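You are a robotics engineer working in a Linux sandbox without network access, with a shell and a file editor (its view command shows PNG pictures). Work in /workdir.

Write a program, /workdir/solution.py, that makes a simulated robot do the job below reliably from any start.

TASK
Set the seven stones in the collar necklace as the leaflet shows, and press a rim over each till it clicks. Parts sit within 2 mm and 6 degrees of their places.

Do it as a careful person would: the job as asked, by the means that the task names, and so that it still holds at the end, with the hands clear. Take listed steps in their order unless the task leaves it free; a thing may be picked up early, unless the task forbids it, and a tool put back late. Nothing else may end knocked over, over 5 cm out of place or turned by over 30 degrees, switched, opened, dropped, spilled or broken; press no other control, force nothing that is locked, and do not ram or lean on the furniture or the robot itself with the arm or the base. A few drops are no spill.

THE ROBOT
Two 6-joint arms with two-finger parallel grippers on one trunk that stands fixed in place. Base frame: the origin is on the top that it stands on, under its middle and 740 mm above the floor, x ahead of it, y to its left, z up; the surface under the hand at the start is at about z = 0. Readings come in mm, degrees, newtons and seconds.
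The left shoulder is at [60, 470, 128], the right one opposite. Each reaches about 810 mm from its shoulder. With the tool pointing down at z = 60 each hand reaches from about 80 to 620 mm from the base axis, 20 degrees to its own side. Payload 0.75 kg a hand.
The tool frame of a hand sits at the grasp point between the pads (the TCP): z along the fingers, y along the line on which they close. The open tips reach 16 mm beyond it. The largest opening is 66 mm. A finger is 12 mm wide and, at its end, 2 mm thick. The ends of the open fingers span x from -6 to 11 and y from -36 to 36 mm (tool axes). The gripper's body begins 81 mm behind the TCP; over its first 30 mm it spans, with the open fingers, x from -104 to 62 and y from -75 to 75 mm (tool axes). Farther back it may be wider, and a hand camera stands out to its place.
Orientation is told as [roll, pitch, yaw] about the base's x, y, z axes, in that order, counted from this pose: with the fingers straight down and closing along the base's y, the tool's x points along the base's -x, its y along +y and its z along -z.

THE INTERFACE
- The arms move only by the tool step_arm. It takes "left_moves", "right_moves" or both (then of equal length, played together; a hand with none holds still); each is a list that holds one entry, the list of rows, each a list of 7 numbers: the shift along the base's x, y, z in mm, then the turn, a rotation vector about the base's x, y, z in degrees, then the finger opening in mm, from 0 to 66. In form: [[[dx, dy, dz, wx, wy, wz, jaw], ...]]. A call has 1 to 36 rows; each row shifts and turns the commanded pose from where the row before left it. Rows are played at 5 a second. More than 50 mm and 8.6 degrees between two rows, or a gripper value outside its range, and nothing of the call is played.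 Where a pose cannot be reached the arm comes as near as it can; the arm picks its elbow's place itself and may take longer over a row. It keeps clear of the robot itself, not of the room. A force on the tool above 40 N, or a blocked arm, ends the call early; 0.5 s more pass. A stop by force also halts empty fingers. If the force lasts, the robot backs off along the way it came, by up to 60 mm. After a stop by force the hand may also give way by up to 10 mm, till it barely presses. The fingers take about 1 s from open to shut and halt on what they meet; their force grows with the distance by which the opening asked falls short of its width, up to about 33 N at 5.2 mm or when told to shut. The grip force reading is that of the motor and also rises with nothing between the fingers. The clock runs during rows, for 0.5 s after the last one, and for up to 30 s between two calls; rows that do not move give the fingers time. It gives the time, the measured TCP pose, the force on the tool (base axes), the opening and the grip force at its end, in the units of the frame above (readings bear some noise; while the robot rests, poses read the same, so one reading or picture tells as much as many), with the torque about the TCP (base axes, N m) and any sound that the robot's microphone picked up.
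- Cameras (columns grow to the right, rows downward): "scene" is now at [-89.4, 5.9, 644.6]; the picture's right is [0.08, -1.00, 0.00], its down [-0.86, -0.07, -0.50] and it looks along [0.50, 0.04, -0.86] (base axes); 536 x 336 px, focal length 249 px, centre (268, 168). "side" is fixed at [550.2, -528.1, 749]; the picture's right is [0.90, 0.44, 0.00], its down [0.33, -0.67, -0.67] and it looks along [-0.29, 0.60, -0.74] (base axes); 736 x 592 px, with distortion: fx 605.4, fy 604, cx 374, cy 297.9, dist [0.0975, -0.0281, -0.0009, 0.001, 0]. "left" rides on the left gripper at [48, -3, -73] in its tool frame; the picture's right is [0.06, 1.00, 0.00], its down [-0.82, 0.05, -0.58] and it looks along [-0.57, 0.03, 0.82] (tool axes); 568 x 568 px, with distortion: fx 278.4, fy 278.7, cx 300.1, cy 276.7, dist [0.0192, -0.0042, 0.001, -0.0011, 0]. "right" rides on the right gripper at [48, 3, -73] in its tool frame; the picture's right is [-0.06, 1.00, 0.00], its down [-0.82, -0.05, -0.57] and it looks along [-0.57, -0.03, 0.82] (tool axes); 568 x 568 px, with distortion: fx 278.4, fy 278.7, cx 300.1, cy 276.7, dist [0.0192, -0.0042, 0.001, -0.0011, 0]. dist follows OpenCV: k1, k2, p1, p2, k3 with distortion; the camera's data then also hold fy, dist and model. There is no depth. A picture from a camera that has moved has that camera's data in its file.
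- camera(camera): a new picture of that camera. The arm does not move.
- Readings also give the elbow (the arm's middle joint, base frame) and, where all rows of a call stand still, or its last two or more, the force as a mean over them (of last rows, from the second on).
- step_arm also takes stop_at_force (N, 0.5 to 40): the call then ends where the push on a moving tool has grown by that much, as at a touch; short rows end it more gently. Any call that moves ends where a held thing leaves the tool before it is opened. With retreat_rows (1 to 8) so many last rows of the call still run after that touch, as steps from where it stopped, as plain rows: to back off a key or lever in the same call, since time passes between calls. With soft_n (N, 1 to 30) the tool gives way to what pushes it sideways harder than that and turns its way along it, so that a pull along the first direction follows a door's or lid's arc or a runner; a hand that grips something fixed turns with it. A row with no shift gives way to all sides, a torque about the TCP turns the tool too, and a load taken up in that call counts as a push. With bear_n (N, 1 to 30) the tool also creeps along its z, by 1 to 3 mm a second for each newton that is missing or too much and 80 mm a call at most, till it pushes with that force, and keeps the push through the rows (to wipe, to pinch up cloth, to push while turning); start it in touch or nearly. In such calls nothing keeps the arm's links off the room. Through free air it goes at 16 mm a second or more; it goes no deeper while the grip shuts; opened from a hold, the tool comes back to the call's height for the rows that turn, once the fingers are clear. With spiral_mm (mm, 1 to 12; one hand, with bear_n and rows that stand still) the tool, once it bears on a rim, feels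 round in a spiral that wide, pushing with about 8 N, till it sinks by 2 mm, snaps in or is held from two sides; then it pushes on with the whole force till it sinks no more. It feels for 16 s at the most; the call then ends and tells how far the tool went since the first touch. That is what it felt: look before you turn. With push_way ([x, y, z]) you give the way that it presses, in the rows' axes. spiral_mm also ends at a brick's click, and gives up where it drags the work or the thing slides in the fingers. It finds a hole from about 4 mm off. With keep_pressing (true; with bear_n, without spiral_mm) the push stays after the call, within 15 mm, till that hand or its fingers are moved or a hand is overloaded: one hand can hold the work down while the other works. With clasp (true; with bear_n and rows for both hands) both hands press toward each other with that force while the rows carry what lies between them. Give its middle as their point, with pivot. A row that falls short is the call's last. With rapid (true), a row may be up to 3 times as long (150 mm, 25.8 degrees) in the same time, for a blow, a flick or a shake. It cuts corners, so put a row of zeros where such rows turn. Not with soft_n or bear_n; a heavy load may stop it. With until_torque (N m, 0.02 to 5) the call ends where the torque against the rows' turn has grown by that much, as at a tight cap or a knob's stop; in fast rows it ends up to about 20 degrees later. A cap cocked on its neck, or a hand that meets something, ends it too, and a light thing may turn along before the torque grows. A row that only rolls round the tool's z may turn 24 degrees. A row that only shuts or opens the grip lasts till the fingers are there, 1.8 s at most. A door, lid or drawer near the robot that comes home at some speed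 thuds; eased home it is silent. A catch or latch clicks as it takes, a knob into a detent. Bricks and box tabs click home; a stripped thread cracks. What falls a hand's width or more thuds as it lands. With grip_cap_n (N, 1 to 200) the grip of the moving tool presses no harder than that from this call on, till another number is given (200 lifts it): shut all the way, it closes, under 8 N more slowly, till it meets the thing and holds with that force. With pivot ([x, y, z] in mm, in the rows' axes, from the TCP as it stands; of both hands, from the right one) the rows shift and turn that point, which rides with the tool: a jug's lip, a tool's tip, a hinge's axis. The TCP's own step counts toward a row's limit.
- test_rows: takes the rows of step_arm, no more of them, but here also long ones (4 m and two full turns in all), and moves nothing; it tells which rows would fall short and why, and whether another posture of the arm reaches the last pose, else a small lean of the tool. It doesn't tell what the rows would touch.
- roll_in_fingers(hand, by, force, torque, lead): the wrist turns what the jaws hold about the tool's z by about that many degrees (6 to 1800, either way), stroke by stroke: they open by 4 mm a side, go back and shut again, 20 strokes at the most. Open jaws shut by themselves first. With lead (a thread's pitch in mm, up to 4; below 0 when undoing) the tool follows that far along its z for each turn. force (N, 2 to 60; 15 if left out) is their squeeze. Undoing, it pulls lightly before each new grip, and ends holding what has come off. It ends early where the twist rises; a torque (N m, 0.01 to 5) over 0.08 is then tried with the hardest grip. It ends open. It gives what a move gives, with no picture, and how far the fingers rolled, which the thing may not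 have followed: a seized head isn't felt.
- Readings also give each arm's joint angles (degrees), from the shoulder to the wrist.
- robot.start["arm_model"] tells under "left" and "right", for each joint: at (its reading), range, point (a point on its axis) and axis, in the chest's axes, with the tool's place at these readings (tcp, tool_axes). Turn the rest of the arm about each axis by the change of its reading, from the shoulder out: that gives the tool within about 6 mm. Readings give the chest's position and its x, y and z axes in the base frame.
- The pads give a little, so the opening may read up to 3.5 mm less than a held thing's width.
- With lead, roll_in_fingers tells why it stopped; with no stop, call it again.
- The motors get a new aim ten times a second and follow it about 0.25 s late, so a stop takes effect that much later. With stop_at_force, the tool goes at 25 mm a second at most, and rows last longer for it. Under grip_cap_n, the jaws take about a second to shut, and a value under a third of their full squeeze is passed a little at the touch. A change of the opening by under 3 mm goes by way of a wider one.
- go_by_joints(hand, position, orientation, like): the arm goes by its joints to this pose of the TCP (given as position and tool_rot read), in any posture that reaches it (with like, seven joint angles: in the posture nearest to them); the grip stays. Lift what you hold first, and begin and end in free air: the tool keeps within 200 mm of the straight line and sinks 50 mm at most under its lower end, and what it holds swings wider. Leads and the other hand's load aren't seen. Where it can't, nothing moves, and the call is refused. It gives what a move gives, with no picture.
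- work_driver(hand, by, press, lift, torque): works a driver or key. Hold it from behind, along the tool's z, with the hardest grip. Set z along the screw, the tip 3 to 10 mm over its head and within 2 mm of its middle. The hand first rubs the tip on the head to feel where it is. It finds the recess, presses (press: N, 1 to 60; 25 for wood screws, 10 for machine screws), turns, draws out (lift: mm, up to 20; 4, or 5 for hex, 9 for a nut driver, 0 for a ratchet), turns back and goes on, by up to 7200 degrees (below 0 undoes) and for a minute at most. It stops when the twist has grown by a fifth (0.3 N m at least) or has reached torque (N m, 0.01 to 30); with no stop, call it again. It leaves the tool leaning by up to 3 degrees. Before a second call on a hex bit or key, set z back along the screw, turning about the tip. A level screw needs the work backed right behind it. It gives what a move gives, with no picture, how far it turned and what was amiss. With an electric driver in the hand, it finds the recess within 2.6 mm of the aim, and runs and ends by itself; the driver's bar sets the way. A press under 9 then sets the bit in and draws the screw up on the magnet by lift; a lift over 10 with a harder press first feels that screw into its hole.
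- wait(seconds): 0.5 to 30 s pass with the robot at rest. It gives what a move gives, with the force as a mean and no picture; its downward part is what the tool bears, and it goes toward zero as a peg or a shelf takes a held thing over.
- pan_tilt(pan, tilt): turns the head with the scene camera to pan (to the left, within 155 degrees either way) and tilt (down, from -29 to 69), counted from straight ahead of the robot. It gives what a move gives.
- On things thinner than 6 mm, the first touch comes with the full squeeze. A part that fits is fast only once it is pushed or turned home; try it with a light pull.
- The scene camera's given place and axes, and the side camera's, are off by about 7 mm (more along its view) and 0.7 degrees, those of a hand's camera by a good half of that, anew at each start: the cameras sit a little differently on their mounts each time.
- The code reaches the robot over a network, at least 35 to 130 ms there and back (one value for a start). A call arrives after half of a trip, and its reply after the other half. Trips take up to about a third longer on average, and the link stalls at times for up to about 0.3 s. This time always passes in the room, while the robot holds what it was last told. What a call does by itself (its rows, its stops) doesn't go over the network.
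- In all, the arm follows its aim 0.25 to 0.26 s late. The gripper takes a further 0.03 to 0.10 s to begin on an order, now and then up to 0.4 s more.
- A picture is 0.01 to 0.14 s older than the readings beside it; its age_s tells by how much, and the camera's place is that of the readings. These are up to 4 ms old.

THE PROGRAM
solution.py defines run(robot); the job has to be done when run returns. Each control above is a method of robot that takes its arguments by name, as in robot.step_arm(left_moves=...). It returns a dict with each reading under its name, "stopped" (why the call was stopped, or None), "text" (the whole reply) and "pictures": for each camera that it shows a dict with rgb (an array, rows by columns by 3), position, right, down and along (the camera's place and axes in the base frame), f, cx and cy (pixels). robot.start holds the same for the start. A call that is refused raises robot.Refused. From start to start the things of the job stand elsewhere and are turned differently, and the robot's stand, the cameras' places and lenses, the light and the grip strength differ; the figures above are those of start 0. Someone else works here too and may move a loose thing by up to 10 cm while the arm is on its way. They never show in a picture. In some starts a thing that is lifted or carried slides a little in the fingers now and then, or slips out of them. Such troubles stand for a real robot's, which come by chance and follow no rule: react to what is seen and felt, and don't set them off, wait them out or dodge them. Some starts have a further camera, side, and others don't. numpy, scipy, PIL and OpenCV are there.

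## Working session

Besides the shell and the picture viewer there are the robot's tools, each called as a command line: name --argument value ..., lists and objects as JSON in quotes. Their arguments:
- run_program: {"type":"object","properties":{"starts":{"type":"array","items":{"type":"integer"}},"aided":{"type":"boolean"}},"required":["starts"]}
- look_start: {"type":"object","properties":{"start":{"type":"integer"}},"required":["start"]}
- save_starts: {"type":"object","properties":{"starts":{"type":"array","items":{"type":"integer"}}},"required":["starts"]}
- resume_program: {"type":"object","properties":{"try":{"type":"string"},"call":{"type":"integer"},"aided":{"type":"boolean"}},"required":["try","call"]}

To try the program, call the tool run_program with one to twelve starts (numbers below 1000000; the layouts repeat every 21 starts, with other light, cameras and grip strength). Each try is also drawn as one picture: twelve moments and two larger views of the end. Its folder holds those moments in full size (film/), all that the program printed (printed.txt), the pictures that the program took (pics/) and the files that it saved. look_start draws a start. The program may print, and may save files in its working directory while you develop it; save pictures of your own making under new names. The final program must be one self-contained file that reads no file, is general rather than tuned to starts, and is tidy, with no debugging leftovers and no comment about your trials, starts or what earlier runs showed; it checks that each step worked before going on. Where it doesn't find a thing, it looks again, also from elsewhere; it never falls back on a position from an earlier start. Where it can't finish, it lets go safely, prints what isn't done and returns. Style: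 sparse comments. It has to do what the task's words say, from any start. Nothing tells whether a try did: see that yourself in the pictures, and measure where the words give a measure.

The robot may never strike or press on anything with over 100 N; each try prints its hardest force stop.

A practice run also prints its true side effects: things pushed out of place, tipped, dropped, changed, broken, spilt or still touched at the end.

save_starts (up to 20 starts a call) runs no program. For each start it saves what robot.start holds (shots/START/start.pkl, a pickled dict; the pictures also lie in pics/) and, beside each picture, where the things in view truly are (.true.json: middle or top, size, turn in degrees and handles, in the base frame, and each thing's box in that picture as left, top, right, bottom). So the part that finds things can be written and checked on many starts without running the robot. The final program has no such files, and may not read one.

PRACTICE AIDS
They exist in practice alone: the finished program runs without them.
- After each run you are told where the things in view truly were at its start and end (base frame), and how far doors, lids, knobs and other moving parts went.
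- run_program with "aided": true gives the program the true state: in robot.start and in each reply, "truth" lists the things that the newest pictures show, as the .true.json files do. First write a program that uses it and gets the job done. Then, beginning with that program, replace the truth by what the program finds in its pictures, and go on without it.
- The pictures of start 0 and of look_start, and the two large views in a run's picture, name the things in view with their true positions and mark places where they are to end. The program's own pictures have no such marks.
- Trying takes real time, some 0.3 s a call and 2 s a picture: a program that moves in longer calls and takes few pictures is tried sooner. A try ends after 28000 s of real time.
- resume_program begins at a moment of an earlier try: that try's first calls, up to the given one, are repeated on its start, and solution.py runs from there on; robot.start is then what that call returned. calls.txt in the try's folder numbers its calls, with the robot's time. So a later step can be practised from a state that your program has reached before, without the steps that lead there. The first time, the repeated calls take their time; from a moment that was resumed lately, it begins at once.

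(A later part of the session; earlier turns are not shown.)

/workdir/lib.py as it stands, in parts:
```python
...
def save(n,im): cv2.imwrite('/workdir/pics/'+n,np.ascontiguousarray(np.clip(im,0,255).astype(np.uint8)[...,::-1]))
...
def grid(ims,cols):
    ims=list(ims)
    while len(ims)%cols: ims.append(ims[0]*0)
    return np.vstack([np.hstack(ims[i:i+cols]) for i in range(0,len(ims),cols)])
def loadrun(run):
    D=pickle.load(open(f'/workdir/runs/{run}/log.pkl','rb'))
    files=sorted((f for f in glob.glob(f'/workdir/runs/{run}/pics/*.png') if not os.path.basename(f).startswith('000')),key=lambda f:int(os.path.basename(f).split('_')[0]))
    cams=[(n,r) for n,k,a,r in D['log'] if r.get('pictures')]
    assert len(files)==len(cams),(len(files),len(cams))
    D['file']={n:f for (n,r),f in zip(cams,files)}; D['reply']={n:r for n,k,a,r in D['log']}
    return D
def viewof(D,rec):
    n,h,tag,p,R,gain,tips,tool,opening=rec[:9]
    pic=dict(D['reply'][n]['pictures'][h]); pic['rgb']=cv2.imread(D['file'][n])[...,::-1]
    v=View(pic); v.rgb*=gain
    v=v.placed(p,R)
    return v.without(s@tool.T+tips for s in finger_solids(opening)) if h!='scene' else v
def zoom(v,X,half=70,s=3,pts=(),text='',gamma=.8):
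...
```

```bash
cd /workdir && awk '/^1[0-9][0-9] t=/{f=1} f' runs/008_start0/printed.txt | grep -vE "^(left_|right_|right joints|left joints|chest|head|t:)" | grep -v "err \[" | sed -E 's/\(array\(\[ *-35\., -2[0-9]+\., +16\.\]\), 0\),? ?//g; s/\(array\(\[ *55\., -2[0-9]+\., +16\.\]\), 0\),? ?//g; s/ rd \[[^]]*\]//' | cut -c1-170 | sed -n 22,175p
```

```text
      dq [-0.01 -0.28  0.55 -0.02 -0.58  0.  ] [ 0.01  2.46  0.52  0.01  0.57 -0.  ] [(array([-66.,  36.,  38.]), 0), ]
141 t=199 medium rim F=6 tips [-66.21  36.04  37.85] tilt [0.11 0.46] corr [0.07 0.07 0.09] 318 0.69 open 29.8 F [5.3, 15.2, 23.9]
      dq [-0.01 -0.24  0.89  0.01 -0.84 -0.02] [ 0.    3.51  0.79 -0.02  0.82  0.02] [(array([-66.,  36.,  38.]), 0), ]
   STOP 142 stopped in row 4 (right hand): the force on the tool passed its limit at 40 N (the readings are from after the stop); the commanded pose is now the measured o
143 t=200 medium rim F=10 tips [-66.23  36.06  37.85] tilt [0.15 0.48] corr [ 0.17 -0.06  0.07] 316 0.69 open 29.8 F [1.8, 8.4, 1.9]
      dq [ 0.03 -0.26  0.95 -0.01 -0.92 -0.06] [-0.03  5.01  1.55 -0.    0.88  0.06] [(array([-66.,  36.,  38.]), 0), ]
   STOP 144 stopped in row 4 (right hand): the force on the tool passed its limit at 45 N (the readings are from after the stop); the commanded pose is now the measured o
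145 t=202 medium rim F=14 tips [-66.22  36.04  37.83] tilt [0.17 0.49] corr [ 0.07  0.09 -0.02] 319 0.70 open 29.8 F [2.6, 8.5, 3.1]
      dq [ 0.04 -0.3   1.   -0.04 -0.95 -0.05] [-0.05  6.51  2.32  0.01  0.89  0.05] [(array([-66.,  36.,  38.]), 0), ]
   STOP 146 stopped in row 3 (right hand): the force on the tool passed its limit at 53 N (the readings are from after the stop); the commanded pose is now the measured o
147 t=203 medium rim F=18 tips [-66.24  36.04  37.85] tilt [0.23 0.55] corr [-0.15 -0.07  0.05] 318 0.70 open 29.8 F [3.1, 8.8, 2.8]
      dq [ 0.06 -0.33  1.06 -0.1  -1.06 -0.02] [-0.06  8.01  3.08  0.07  0.98  0.02] [(array([-66.,  36.,  38.]), 0), ]
   STOP 148 stopped in row 4 (right hand): the force on the tool passed its limit at 56 N (the readings are from after the stop); the commanded pose is now the measured o
149 t=204 medium rim F=22 tips [-66.24  36.    37.86] tilt [0.23 0.6 ] corr [-0.    0.12 -0.02] 317 0.69 open 29.8 F [1.5, 8.3, 3.9]
      dq [ 0.05 -0.4   1.19 -0.1  -1.16 -0.21] [-0.06  9.56  3.77  0.06  1.07  0.2 ] [(array([-66.,  36.,  38.]), 0), ]
   STOP 150 stopped in row 3 (right hand): the force on the tool passed its limit at 55 N (the readings are from after the stop); the commanded pose is now the measured o
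151 t=206 medium rim F=26 tips [-66.37  35.57  37.86] tilt [0.32 0.76] corr [-0.1   0.01 -0.05] 325 0.71 open 29.8 F [-0.9, -2.1, 0.3]
      dq [ 0.06 -0.65  1.62 -0.15 -1.54 -0.2 ] [-0.07 11.28  4.16  0.11  1.43  0.19] [(array([-66.,  35.,  38.]), 0), ]
   STOP 152 stopped in row 4 (right hand): the force on the tool passed its limit at 53 N (the readings are from after the stop); the commanded pose is now the measured o
153 t=208 medium rim F=30 tips [-66.25  35.67  37.77] tilt [0.24 0.84] corr [0.02 0.13 0.09] 326 0.71 open 29.8 F [2.3, 6.5, 7.9]
      dq [ 0.02 -0.66  1.67 -0.06 -1.61  0.01] [-0.03 12.75  4.93  0.01  1.48 -0.01] [(array([-66.,  35.,  38.]), 0), ]
155 t=209 medium rim relaxed tips [-66.21  35.7   37.87] tilt [0.25 0.85] corr [ 0.02  0.02 -0.01] 320 0.70 open 29.8 F [0.1, 1.4, 0.7]
[(array([-66.,  35.,  38.]), 0), ]
157 t=211 medium rim set tips [-66.1   35.66  37.83] tilt [0.29 0.84] corr [-0.03  0.03 -0.04] 359 0.69 open 36.9 F [-0.1, 1.8, 0.3]
159 t=214 medium rim set tips [-64.94  35.63  59.07] tilt [ 0.26 -0.33] corr [-0.02  0.29 -0.06] 366 0.68 open 36.9 F [2.8, 4.7, 0.0]
[(array([-66.,  35.,  38.]), 0), ] [-65.94  36.35  37.3 ]
161 t=218 small rim tips [ -35.37 -138.86   60.62] tilt [-0.05 -0.53] corr [0.29 0.34 0.27] 532 0.66 open 37.8 F [0.9, 2.0, -1.4]
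163 t=222 small rim tips [ -34.66 -136.78   33.2 ] tilt [0.2  0.26] corr [-0.01  0.27  0.17] 481 0.62 open 37.8 F [0.5, 0.3, -0.6]
165 t=224 small rim tips [ -34.55 -136.62   32.07] tilt [0.12 0.08] corr [-0.02 -0.3  -0.29] 467 0.60 open 37.8 F [-1.6, -1.6, -3.0]
167 t=226 small rim tips [ -35.66 -137.32   18.79] tilt [-0.06  0.04] corr [0.02 0.09 0.1 ] 398 0.52 open 37.8 F [-1.5, -1.4, -1.0]
169 t=228 small rim tips [ -34.78 -136.01   18.64] tilt [0.07 0.17] corr [-0.22 -0.05 -0.14] 405 0.53 open 37.8 F [3.5, 5.0, -1.5]
171 t=230 small rim tips [ -34.53 -136.52   19.97] tilt [0.18 0.18] corr [0.31 0.23 0.43] 418 0.55 open 37.8 F [-0.2, -0.7, -1.7]
173 t=233 small rim gripped tips [ -34.37 -135.78   20.09] tilt [0.19 0.36] corr [-0.27 -0.16 -0.24] 334 0.47 open 24.8 F [1.8, 4.7, 1.0]
175 t=236 small rim held tips [ -34.24 -136.44   62.68] tilt [0.16 0.1 ] corr [ 0.34  0.05 -0.03] 465 0.66 open 24.8 F [3.9, 4.6, 0.4]
177 t=241 small rim held tips [-45.72  64.28  60.68] tilt [-0.08  0.34] corr [ 0.03  0.76 -0.09] 264 0.69 open 24.8 F [6.0, 16.0, 3.2]
179 t=243 small rim held tips [-47.62  59.83  46.43] tilt [-0.19 -0.48] corr [-0.45 -0.04 -0.1 ] 254 0.68 open 24.8 F [-6.3, -16.3, -6.0]
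181 t=246 small rim held tips [-47.16  61.18  48.27] tilt [-0.09 -0.14] corr [ 0.05 -0.01 -0.01] 256 0.68 open 24.8 F [1.7, 3.2, 0.2]
183 t=248 small rim held tips [-46.78  62.5   49.33] tilt [-0.01  0.06] corr [ 0.2  -0.01  0.33] 246 0.66 open 24.8 F [1.3, 3.9, 1.2]
185 t=250 small rim held tips [-47.68  61.39  45.23] tilt [ 0.03 -0.19] corr [-0.05  0.04 -0.56] 255 0.68 open 24.8 F [-6.6, -18.8, -4.8]
187 t=252 small rim held tips [-46.67  62.56  45.51] tilt [0.13 0.21] corr [-0.07 -0.02  0.11] 256 0.69 open 24.8 F [-1.8, -6.8, -2.1]
[(array([ -35., -183.,   16.]), 0), (array([-47.,  62.,  42.]), 1)] [-47.2   62.38  37.3 ]
189 t=255 small rim down tips [-47.49  62.17  41.34] tilt [-0.07 -0.11] corr [ 0.04  0.11 -0.27] 242 0.67 open 24.8 F [-10.1, -27.4, -8.6]
[(array([ -35., -183.,   16.]), 0), (array([-48.,  62.,  38.]), 0)] [-47.2   62.38  37.3 ]
191 t=258 small rim released tips [-47.69  62.18  41.44] tilt [-0.19 -0.21] corr [0.06 0.22 0.18] 254 0.64 open 31.9 F [0.1, -0.9, -0.5]
[(array([ -35., -183.,   16.]), 0), (array([-48.,  62.,  38.]), 0)] [-47.2   62.38  37.3 ]
193 t=261 small rim released tips [-47.8   61.35  50.75] tilt [-0.21 -0.28] corr [-0.13  0.06  0.18] 262 0.65 open 31.9 F [7.3, 23.5, 2.6]
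196 t=264 small rim above tips [-47.14  62.75  49.78] tilt [-0.1   0.25] corr [ 0.04 -0.17 -0.03] 223 0.64 open 21.0 F [7.2, 20.8, 2.4]
198 t=266 small rim above tips [-46.93  61.22  50.05] tilt [-0.1  -0.11] corr [ 0.16  0.02 -0.23] 227 0.64 open 21.0 F [-4.2, -12.7, -4.4]
200 t=268 small rim above tips [-46.41  62.59  53.66] tilt [-0.02  0.19] corr [ 0.18  0.21 -0.12] 233 0.64 open 21.0 F [-2.6, -10.5, -2.0]
202 t=271 small rim touch tips [-46.68  62.15  45.49] tilt [-0.04 -0.11] corr [ 0.04 -0.02  0.14] 220 0.64 open 20.8 F [8.1, 20.7, 6.3]
204 t=272 small rim F=3 tips [-46.63  62.1   45.39] tilt [-0.02 -0.02] corr [-0.22  0.09 -0.05] 221 0.64 open 21.0 F [1.0, 1.0, 13.7]
      dq [-0.03 -0.07  0.14 -0.02 -0.14  0.01] [ 0.02  2.29  0.95  0.01  0.12 -0.01] [(array([ -35., -183.,   16.]), 0), (array([-48.,  62.,  38.]), 0)]
206 t=274 small rim F=6 tips [-46.67  62.08  45.36] tilt [-0.06 -0.03] corr [-0.02  0.14 -0.02] 220 0.64 open 21.1 F [1.0, 2.5, 22.4]
      dq [-0.03 -0.09  0.17 -0.   -0.13  0.03] [ 0.03  3.47  1.54 -0.01  0.09 -0.03] [(array([ -35., -183.,   16.]), 0), (array([-48.,  61.,  38.]), 0)]
   STOP 207 stopped in row 4 (right hand): the force on the tool passed its limit at 40 N (the readings are from after the stop); the commanded pose is now the measured o
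208 t=276 small rim F=10 tips [-46.73  62.1   45.42] tilt [-0.05  0.06] corr [ 0.26 -0.02 -0.09] 214 0.62 open 20.8 F [1.0, 1.8, 2.0]
      dq [-0.02 -0.19  0.34  0.04 -0.27  0.03] [ 0.01  5.13  2.22 -0.07  0.21 -0.03] [(array([ -35., -183.,   16.]), 0), (array([-48.,  61.,  38.]), 0)]
   STOP 209 stopped in row 3 (right hand): the force on the tool passed its limit at 43 N (the readings are from after the stop); the commanded pose is now the measured o
210 t=277 small rim F=14 tips [-46.69  62.05  45.36] tilt [-0.03  0.14] corr [-0.09  0.18 -0.01] 219 0.63 open 21.0 F [1.0, 3.7, 1.6]
      dq [-0.04 -0.29  0.52  0.03 -0.42  0.  ] [ 0.02  6.78  2.87 -0.08  0.33 -0.  ] [(array([ -35., -183.,   16.]), 0), (array([-48.,  61.,  38.]), 0)]
   STOP 211 stopped in row 4 (right hand): the force on the tool passed its limit at 46 N (the readings are from after the stop); the commanded pose is now the measured o
212 t=278 small rim F=18 tips [-46.74  62.08  45.4 ] tilt [0.02 0.33] corr [ 0.04 -0.05  0.18] 216 0.63 open 20.8 F [0.7, 3.1, 1.3]
      dq [-0.02 -0.47  0.89  0.04 -0.82  0.02] [ 0.    8.52  3.33 -0.09  0.71 -0.02] [(array([ -35., -183.,   16.]), 0), (array([-48.,  61.,  38.]), 0)]
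   STOP 213 stopped in row 4 (right hand): the force on the tool passed its limit at 52 N (the readings are from after the stop); the commanded pose is now the measured o
214 t=280 small rim F=22 tips [-46.74  62.06  45.4 ] tilt [0.03 0.38] corr [ 0.05  0.08 -0.04] 221 0.64 open 20.8 F [1.8, 5.0, 3.5]
      dq [-0.02 -0.54  1.01  0.04 -0.91  0.08] [-0.   10.14  4.06 -0.11  0.77 -0.08] [(array([ -35., -183.,   16.]), 0), (array([-48.,  61.,  38.]), 0)]
   STOP 215 stopped in row 4 (right hand): the force on the tool passed its limit at 60 N (the readings are from after the stop); the commanded pose is now the measured o
216 t=281 small rim F=26 tips [-46.74  62.07  45.43] tilt [0.03 0.38] corr [0.04 0.05 0.01] 215 0.62 open 21.0 F [1.3, 3.7, 5.7]
      dq [-0.02 -0.57  1.06  0.03 -0.95  0.18] [-0.01 11.73  4.84 -0.11  0.79 -0.17] [(array([ -35., -183.,   16.]), 0), (array([-48.,  61.,  38.]), 0)]
   STOP 217 stopped in row 3 (right hand): the force on the tool passed its limit at 51 N (the readings are from after the stop); the commanded pose is now the measured o
218 t=283 small rim F=30 tips [-46.71  62.06  45.4 ] tilt [0.09 0.52] corr [ 0.01  0.07 -0.23] 211 0.62 open 21.0 F [2.4, 5.1, 2.8]
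      dq [-0.02 -0.73  1.32  0.03 -1.19  0.28] [-0.01 13.44  5.43 -0.12  1.   -0.27] [(array([ -35., -183.,   16.]), 0), (array([-48.,  61.,  38.]), 0)]
220 t=284 small rim relaxed tips [-46.53  62.48  47.02] tilt [0.09 0.56] corr [-0.1  -0.1   0.16] 217 0.63 open 21.0 F [-6.1, -19.4, -4.0]
[(array([ -35., -183.,   16.]), 0), (array([-48.,  61.,  38.]), 0)]
222 t=287 small rim set tips [-46.59  62.01  64.83] tilt [ 0.12 -0.32] corr [-0.18  0.34 -0.03] 238 0.63 open 21.0 F [-8.4, -21.3, -5.1]
[(array([ -35., -183.,   16.]), 0), (array([-48.,  61.,  38.]), 0)] [-47.2   62.38  37.3 ]
224 t=292 small rim tips [ -35.36 -182.46   57.18] tilt [ 0.17 -0.38] corr [ 0.67  0.98 -0.06] 532 0.63 open 37.9 F [-0.1, 0.1, -3.1]
226 t=295 small rim tips [ -35.81 -182.29   32.41] tilt [ 0.12 -0.02] corr [-0.2   0.38  0.06] 491 0.60 open 37.9 F [3.1, 5.3, -0.7]
228 t=297 small rim tips [ -34.72 -183.06   31.42] tilt [ 0.01 -0.01] corr [0.28 0.03 0.02] 486 0.59 open 37.9 F [1.6, 2.7, -3.1]
230 t=300 small rim tips [ -35.84 -182.42   18.49] tilt [ 0.08 -0.  ] corr [-0.06  0.38 -0.1 ] 402 0.50 open 37.9 F [-3.0, -3.9, -2.4]
232 t=302 small rim tips [ -34.83 -181.76   18.63] tilt [0.14 0.04] corr [ 0.03  0.02 -0.4 ] 395 0.49 open 37.9 F [2.0, 4.0, -2.8]
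234 t=304 small rim tips [ -34.62 -181.73   20.8 ] tilt [0.17 0.38] corr [-0.14  0.16  0.37] 417 0.51 open 37.9 F [-0.9, -0.1, -1.6]
236 t=307 small rim gripped tips [ -34.53 -181.61   21.  ] tilt [0.13 0.43] corr [ 0.07 -0.04  0.06] 371 0.48 open 24.8 F [-0.6, -0.4, -0.6]
238 t=310 small rim held tips [ -34.04 -182.62   63.29] tilt [0.12 0.2 ] corr [0.3  0.36 0.19] 480 0.64 open 24.8 F [0.6, 1.9, 0.6]
240 t=315 small rim held tips [-21.28  77.92  68.61] tilt [-0.02  0.72] corr [-0.23  0.25 -0.44] 200 0.61 open 24.8 F [-0.1, 0.1, 2.3]
242 t=318 small rim held tips [-22.89  78.52  44.08] tilt [-0.32 -0.24] corr [-0.41  0.47 -0.36] 166 0.59 open 24.8 F [3.7, 10.3, 3.4]
244 t=320 small rim held tips [-23.06  78.98  43.1 ] tilt [ 0.02 -0.24] corr [-0.16  0.05 -0.07] 168 0.60 open 24.8 F [10.4, 28.2, 5.5]
246 t=323 small rim held tips [-23.78  78.24  44.37] tilt [-0.28 -0.56] corr [-0.37  1.54 -0.91] 154 0.54 open 24.8 F [-0.4, -0.1, -2.5]
248 t=325 small rim held tips [-23.4   78.97  43.17] tilt [-0.33 -0.51] corr [0.16 0.86 0.61] 170 0.60 open 24.8 F [-12.2, -27.3, -8.4]
250 t=327 small rim held tips [-23.13  79.01  43.2 ] tilt [-0.14 -0.34] corr [-0.07  0.03  0.02] 159 0.57 open 24.8 F [-6.5, -10.6, -4.9]
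[(array([-23.,  76.,  38.]), 0), (array([-48.,  59.,  38.]), 0)] [-22.29  78.87  37.3 ]
252 t=329 small rim down tips [-23.16  79.2   43.21] tilt [0.04 0.13] corr [ 0.01  0.53 -0.29] 161 0.57 open 24.8 F [8.1, 24.8, 10.7]
[(array([-23.,  76.,  38.]), 0), (array([-48.,  59.,  38.]), 0)] [-22.29  78.87  37.3 ]
stops so far: 12, the hardest at 60 N
254 t=333 small rim bear tips [-22.96  79.28  42.85] tilt [0.33 0.76] corr [-0.38  0.08 -0.17] 154 0.57 open 24.8 F [5.1, 15.7, 15.2]
[(array([-23.,  76.,  38.]), 0), (array([-48.,  59.,  38.]), 0)] [-22.29  78.87  37.3 ]
stops so far: 12, the hardest at 60 N
256 t=336 small rim bear tips [-20.26  80.24  38.19] tilt [0.88 1.73] corr [-0.21 -0.5  -0.25] 147 0.58 open 24.8 F [-2.4, -2.7, 22.6]
[(array([-22.,  77.,  38.]), 0), (array([-47.,  60.,  38.]), 0)] [-22.29  78.87  37.3 ]
stops so far: 12, the hardest at 60 N
258 t=340 small rim bear tips [-19.94  80.32  38.21] tilt [1.14 2.23] corr [ 0.02 -0.8   0.18] 147 0.57 open 24.9 F [-0.8, -1.7, 37.6]
[(array([-22.,  78.,  38.]), 0), (array([-47.,  61.,  38.]), 0)] [-22.29  78.87  37.3 ]
260 t=343 small rim set tips [-19.82  79.67  37.03] tilt [1.16 2.19] corr [-0.01 -0.45 -0.01] 154 0.56 open 32.2 F [0.9, 2.1, -0.4]
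262 t=346 small rim set tips [-18.47  82.19  33.1 ] tilt [1.05 1.97] corr [-0.17 -0.22 -0.32] 152 0.57 open 31.9 F [9.6, 24.9, 15.7]
[(array([-22.,  78.,  37.]), 0), (array([-47.,  61.,  38.]), 0)] [-22.29  78.87  37.3 ]
```

```bash
cd /workdir && cat > t5.py <<'E'
from lib import *
import sys
D=loadrun('008_start0')
skip=('left_','right_','left joints','right joints','chest','head','t:','stops so')
for n,k,a,r in D['log']:
    ex=[l for l in r['text'].splitlines() if not l.startswith(skip)]
    if k=='step_arm' and ex: print(n,[e[:260] for e in ex])
print([k for k in D['reply'][138]])
for rec in D['views']:
    if 120<rec[0]<141: print(rec[0],rec[2],rec[6],D['reply'][rec[0]-1]['right_ft_force'],[(t['centre'],t['foot_top_z']) for t in D['reply'][rec[0]]['truth'] if 'medium' in t['name'] or 'block' in t['name']])
for n in (187,189,191,202,204,206,220,240,242,244,246,250,252,254,256,258,260,262):
    print(n,[(t['name'][:5],t['centre'],t['yaw']) for t in D['reply'][n]['truth'] if 'block' in t['name'] or t['centre'][2]>35])
ims=[]
for rec in D['views']:
    if rec[0] in (115,121,123,125,129,133,135,137,139,159,173,177,183,187,189,191,193,202,204,222,240,242,250,256,260):
        v=viewof(D,rec); ims.append(zoom(v,rec[6],75,2.5,text=f'{rec[0]} {rec[2]}'))
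save('a.png',grid(ims,5))
E
python t5.py | cut -c1-400
```

```text
136 ['heard: snap']
142 ['stopped in row 4 (right hand): the force on the tool passed its limit at 40 N (the readings are from after the stop); the commanded pose is now the measured one']
144 ['stopped in row 4 (right hand): the force on the tool passed its limit at 45 N (the readings are from after the stop); the commanded pose is now the measured one']
146 ['stopped in row 3 (right hand): the force on the tool passed its limit at 53 N (the readings are from after the stop); the commanded pose is now the measured one']
148 ['stopped in row 4 (right hand): the force on the tool passed its limit at 56 N (the readings are from after the stop); the commanded pose is now the measured one']
150 ['stopped in row 3 (right hand): the force on the tool passed its limit at 55 N (the readings are from after the stop); the commanded pose is now the measured one']
152 ['stopped in row 4 (right hand): the force on the tool passed its limit at 53 N (the readings are from after the stop); the commanded pose is now the measured one']
188 ['heard: snap']
207 ['stopped in row 4 (right hand): the force on the tool passed its limit at 40 N (the readings are from after the stop); the commanded pose is now the measured one']
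209 ['stopped in row 3 (right hand): the force on the tool passed its limit at 43 N (the readings are from after the stop); the commanded pose is now the measured one']
211 ['stopped in row 4 (right hand): the force on the tool passed its limit at 46 N (the readings are from after the stop); the commanded pose is now the measured one']
213 ['stopped in row 4 (right hand): the force on the tool passed its limit at 52 N (the readings are from after the stop); the commanded pose is now the measured one']
215 ['stopped in row 4 (right hand): the force on the tool passed its limit at 60 N (the readings are from after the stop); the commanded pose is now the measured one']
217 ['stopped in row 3 (right hand): the force on the tool passed its limit at 51 N (the readings are from after the stop); the commanded pose is now the measured one']
243 ['heard: snap']
259 ['heard: pop']
['stopped', 'text', 't', 'left_position', 'left_tool_rot', 'left_ft_force', 'left_mean force', 'left_moment', 'left_opening', 'left_grip_force', 'left_joint angles', 'left_elbow', 'right_position', 'right_tool_rot', 'right_ft_force', 'right_mean force', 'right_moment', 'right_opening', 'right_grip_force', 'right_joint angles', 'right_elbow', "right joints allow a turn about the tool's z of", 'ches
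121 medium rim [  54.86 -143.37   18.58] [0.5, 1.3, -2.5] [([340.0, -164.0, 20.0], [16.0, 24.0]), ([340.0, -288.0, 20.0], [16.0, 24.0]), ([285.0, -20.0, 24.0], [8.0, 41.0])]
123 medium rim gripped [  54.71 -143.56   18.9 ] [-0.9, -0.8, -1.3] [([340.0, -164.0, 20.0], [16.0, 24.0]), ([340.0, -288.0, 20.0], [16.0, 24.0]), ([285.0, -20.0, 24.0], [8.0, 41.0])]
125 medium rim held [  55.14 -143.63   61.04] [0.0, 0.3, -1.7] [([340.0, -164.0, 62.0], [58.0, 66.0]), ([340.0, -288.0, 20.0], [16.0, 24.0]), ([285.0, -20.0, 24.0], [8.0, 41.0])]
127 medium rim held [-67.52  37.06  58.48] [1.1, -0.3, -0.9] [([217.0, 17.0, 60.0], [56.0, 64.0]), ([340.0, -288.0, 20.0], [16.0, 24.0]), ([285.0, -20.0, 24.0], [8.0, 41.0])]
129 medium rim held [-67.46  36.75  47.93] [3.9, 12.4, 1.7] [([217.0, 16.0, 49.0], [45.0, 53.0]), ([340.0, -288.0, 20.0], [16.0, 24.0]), ([285.0, -20.0, 24.0], [8.0, 41.0])]
131 medium rim held [-67.43  35.52  48.3 ] [-2.0, -5.3, -1.5] [([217.0, 15.0, 49.0], [46.0, 53.0]), ([340.0, -288.0, 20.0], [16.0, 24.0]), ([285.0, -20.0, 24.0], [8.0, 41.0])]
133 medium rim held [-65.07  36.15  49.23] [1.0, 1.7, -1.3] [([220.0, 16.0, 50.0], [47.0, 54.0]), ([340.0, -288.0, 20.0], [16.0, 24.0]), ([285.0, -20.0, 24.0], [8.0, 41.0])]
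135 medium rim held [-66.02  36.55  44.15] [2.1, 5.1, -0.9] [([219.0, 16.0, 45.0], [41.0, 49.0]), ([340.0, -288.0, 20.0], [16.0, 24.0]), ([285.0, -20.0, 24.0], [8.0, 41.0])]
137 medium rim down [-65.86  36.77  40.26] [0.7, 3.1, -2.0] [([219.0, 16.0, 41.0], [38.0, 45.0]), ([340.0, -288.0, 20.0], [16.0, 24.0]), ([285.0, -20.0, 24.0], [8.0, 41.0])]
139 medium rim F=3 [-65.88  36.74  39.87] [6.7, 18.6, 19.2] [([219.0, 16.0, 41.0], [38.0, 45.0]), ([340.0, -288.0, 20.0], [16.0, 24.0]), ([285.0, -20.0, 24.0], [8.0, 41.0])]
187 [('carne', [219.0, 16.0, 43.0], 140.0), ('moons', [237.0, 42.0, 43.0], -167.0), ('lapis', [262.0, 58.0, 43.0], -149.0), ('mediu', [219.0, 15.0, 41.0], 65.0), ('small', [238.0, 42.0, 46.0], 43.0), ('colla', [285.0, -20.0, 24.0], -90.0)]
189 [('carne', [219.0, 16.0, 44.0], 140.0), ('moons', [237.0, 41.0, 43.0], -167.0), ('lapis', [262.0, 58.0, 43.0], -149.0), ('mediu', [219.0, 15.0, 42.0], 65.0), ('small', [237.0, 42.0, 42.0], 43.0), ('colla', [285.0, -21.0, 24.0], -90.0)]
191 [('carne', [219.0, 15.0, 43.0], 140.0), ('moons', [237.0, 41.0, 43.0], -167.0), ('lapis', [262.0, 58.0, 43.0], -149.0), ('mediu', [219.0, 15.0, 41.0], 65.0), ('small', [237.0, 42.0, 41.0], 43.0), ('colla', [285.0, -21.0, 24.0], -90.0)]
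202 [('carne', [219.0, 15.0, 43.0], 140.0), ('moons', [237.0, 41.0, 43.0], -167.0), ('lapis', [262.0, 58.0, 43.0], -149.0), ('mediu', [219.0, 15.0, 41.0], 65.0), ('small', [237.0, 42.0, 41.0], 43.0), ('colla', [285.0, -21.0, 24.0], -90.0)]
204 [('carne', [219.0, 15.0, 43.0], 140.0), ('moons', [237.0, 41.0, 43.0], -167.0), ('lapis', [262.0, 58.0, 43.0], -149.0), ('mediu', [219.0, 15.0, 41.0], 65.0), ('small', [237.0, 42.0, 41.0], 43.0), ('colla', [285.0, -21.0, 24.0], -90.0)]
206 [('carne', [219.0, 15.0, 43.0], 140.0), ('moons', [237.0, 41.0, 43.0], -167.0), ('lapis', [262.0, 58.0, 43.0], -149.0), ('mediu', [219.0, 15.0, 41.0], 65.0), ('small', [237.0, 41.0, 41.0], 43.0), ('colla', [285.0, -21.0, 24.0], -90.0)]
220 [('carne', [218.0, 15.0, 43.0], 140.0), ('moons', [237.0, 41.0, 43.0], -167.0), ('lapis', [262.0, 58.0, 43.0], -149.0), ('mediu', [218.0, 15.0, 41.0], 65.0), ('small', [237.0, 41.0, 41.0], 43.0), ('colla', [285.0, -21.0, 24.0], -90.0)]
240 [('carne', [218.0, 15.0, 43.0], 140.0), ('moons', [237.0, 41.0, 43.0], -167.0), ('lapis', [262.0, 58.0, 43.0], -149.0), ('mediu', [218.0, 15.0, 41.0], 65.0), ('small', [263.0, 57.0, 67.0], 22.0), ('small', [237.0, 41.0, 41.0], 43.0), ('colla', [285.0, -21.0, 24.0], -90.0)]
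242 [('carne', [218.0, 15.0, 43.0], 140.0), ('moons', [237.0, 41.0, 43.0], -167.0), ('lapis', [262.0, 58.0, 43.0], -149.0), ('mediu', [218.0, 15.0, 41.0], 65.0), ('small', [262.0, 57.0, 43.0], 21.0), ('small', [237.0, 41.0, 41.0], 43.0), ('colla', [285.0, -21.0, 24.0], -90.0)]
244 [('carne', [218.0, 15.0, 43.0], 140.0), ('moons', [237.0, 41.0, 43.0], -167.0), ('lapis', [262.0, 58.0, 43.0], -149.0), ('mediu', [218.0, 15.0, 41.0], 65.0), ('small', [262.0, 58.0, 42.0], 22.0), ('small', [237.0, 41.0, 41.0], 43.0), ('colla', [285.0, -21.0, 24.0], -90.0)]
246 [('carne', [218.0, 12.0, 45.0], 140.0), ('moons', [236.0, 38.0, 45.0], -167.0), ('lapis', [261.0, 56.0, 45.0], -149.0), ('mediu', [218.0, 12.0, 43.0], 65.0), ('small', [261.0, 55.0, 43.0], 22.0), ('small', [237.0, 39.0, 43.0], 44.0), ('colla', [284.0, -23.0, 25.0], -90.0)]
250 [('carne', [218.0, 13.0, 43.0], 140.0), ('moons', [237.0, 39.0, 43.0], -167.0), ('lapis', [262.0, 56.0, 43.0], -149.0), ('mediu', [219.0, 12.0, 41.0], 65.0), ('small', [262.0, 56.0, 41.0], 22.0), ('small', [237.0, 39.0, 41.0], 43.0), ('colla', [285.0, -23.0, 24.0], -90.0)]
252 [('carne', [219.0, 13.0, 43.0], 140.0), ('moons', [237.0, 39.0, 43.0], -167.0), ('lapis', [262.0, 56.0, 43.0], -149.0), ('mediu', [219.0, 12.0, 41.0], 65.0), ('small', [262.0, 56.0, 41.0], 21.0), ('small', [237.0, 39.0, 41.0], 43.0), ('colla', [285.0, -23.0, 24.0], -90.0)]
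254 [('carne', [219.0, 13.0, 43.0], 140.0), ('moons', [237.0, 39.0, 43.0], -167.0), ('lapis', [262.0, 56.0, 43.0], -149.0), ('mediu', [219.0, 13.0, 41.0], 65.0), ('small', [262.0, 56.0, 41.0], 21.0), ('small', [237.0, 39.0, 41.0], 43.0), ('colla', [285.0, -23.0, 24.0], -90.0)]
256 [('carne', [219.0, 14.0, 43.0], 140.0), ('moons', [238.0, 40.0, 43.0], -167.0), ('lapis', [263.0, 57.0, 43.0], -149.0), ('mediu', [219.0, 14.0, 41.0], 65.0), ('small', [263.0, 57.0, 41.0], 21.0), ('small', [238.0, 40.0, 41.0], 43.0), ('colla', [285.0, -22.0, 24.0], -90.0)]
258 [('carne', [220.0, 15.0, 43.0], 140.0), ('moons', [238.0, 41.0, 43.0], -167.0), ('lapis', [263.0, 58.0, 43.0], -149.0), ('mediu', [220.0, 15.0, 41.0], 65.0), ('small', [263.0, 58.0, 41.0], 21.0), ('small', [238.0, 41.0, 41.0], 43.0), ('colla', [285.0, -21.0, 24.0], -90.0)]
260 [('carne', [220.0, 15.0, 43.0], 140.0), ('moons', [238.0, 41.0, 43.0], -167.0), ('lapis', [263.0, 58.0, 43.0], -149.0), ('mediu', [220.0, 15.0, 41.0], 65.0), ('small', [263.0, 58.0, 41.0], 21.0), ('small', [238.0, 41.0, 41.0], 43.0), ('colla', [286.0, -21.0, 24.0], -90.0)]
262 [('carne', [220.0, 15.0, 43.0], 140.0), ('moons', [238.0, 41.0, 43.0], -167.0), ('lapis', [263.0, 58.0, 43.0], -149.0), ('mediu', [220.0, 15.0, 41.0], 65.0), ('small', [263.0, 58.0, 41.0], 21.0), ('small', [238.0, 41.0, 41.0], 43.0), ('colla', [286.0, -21.0, 24.0], -90.0)]
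```

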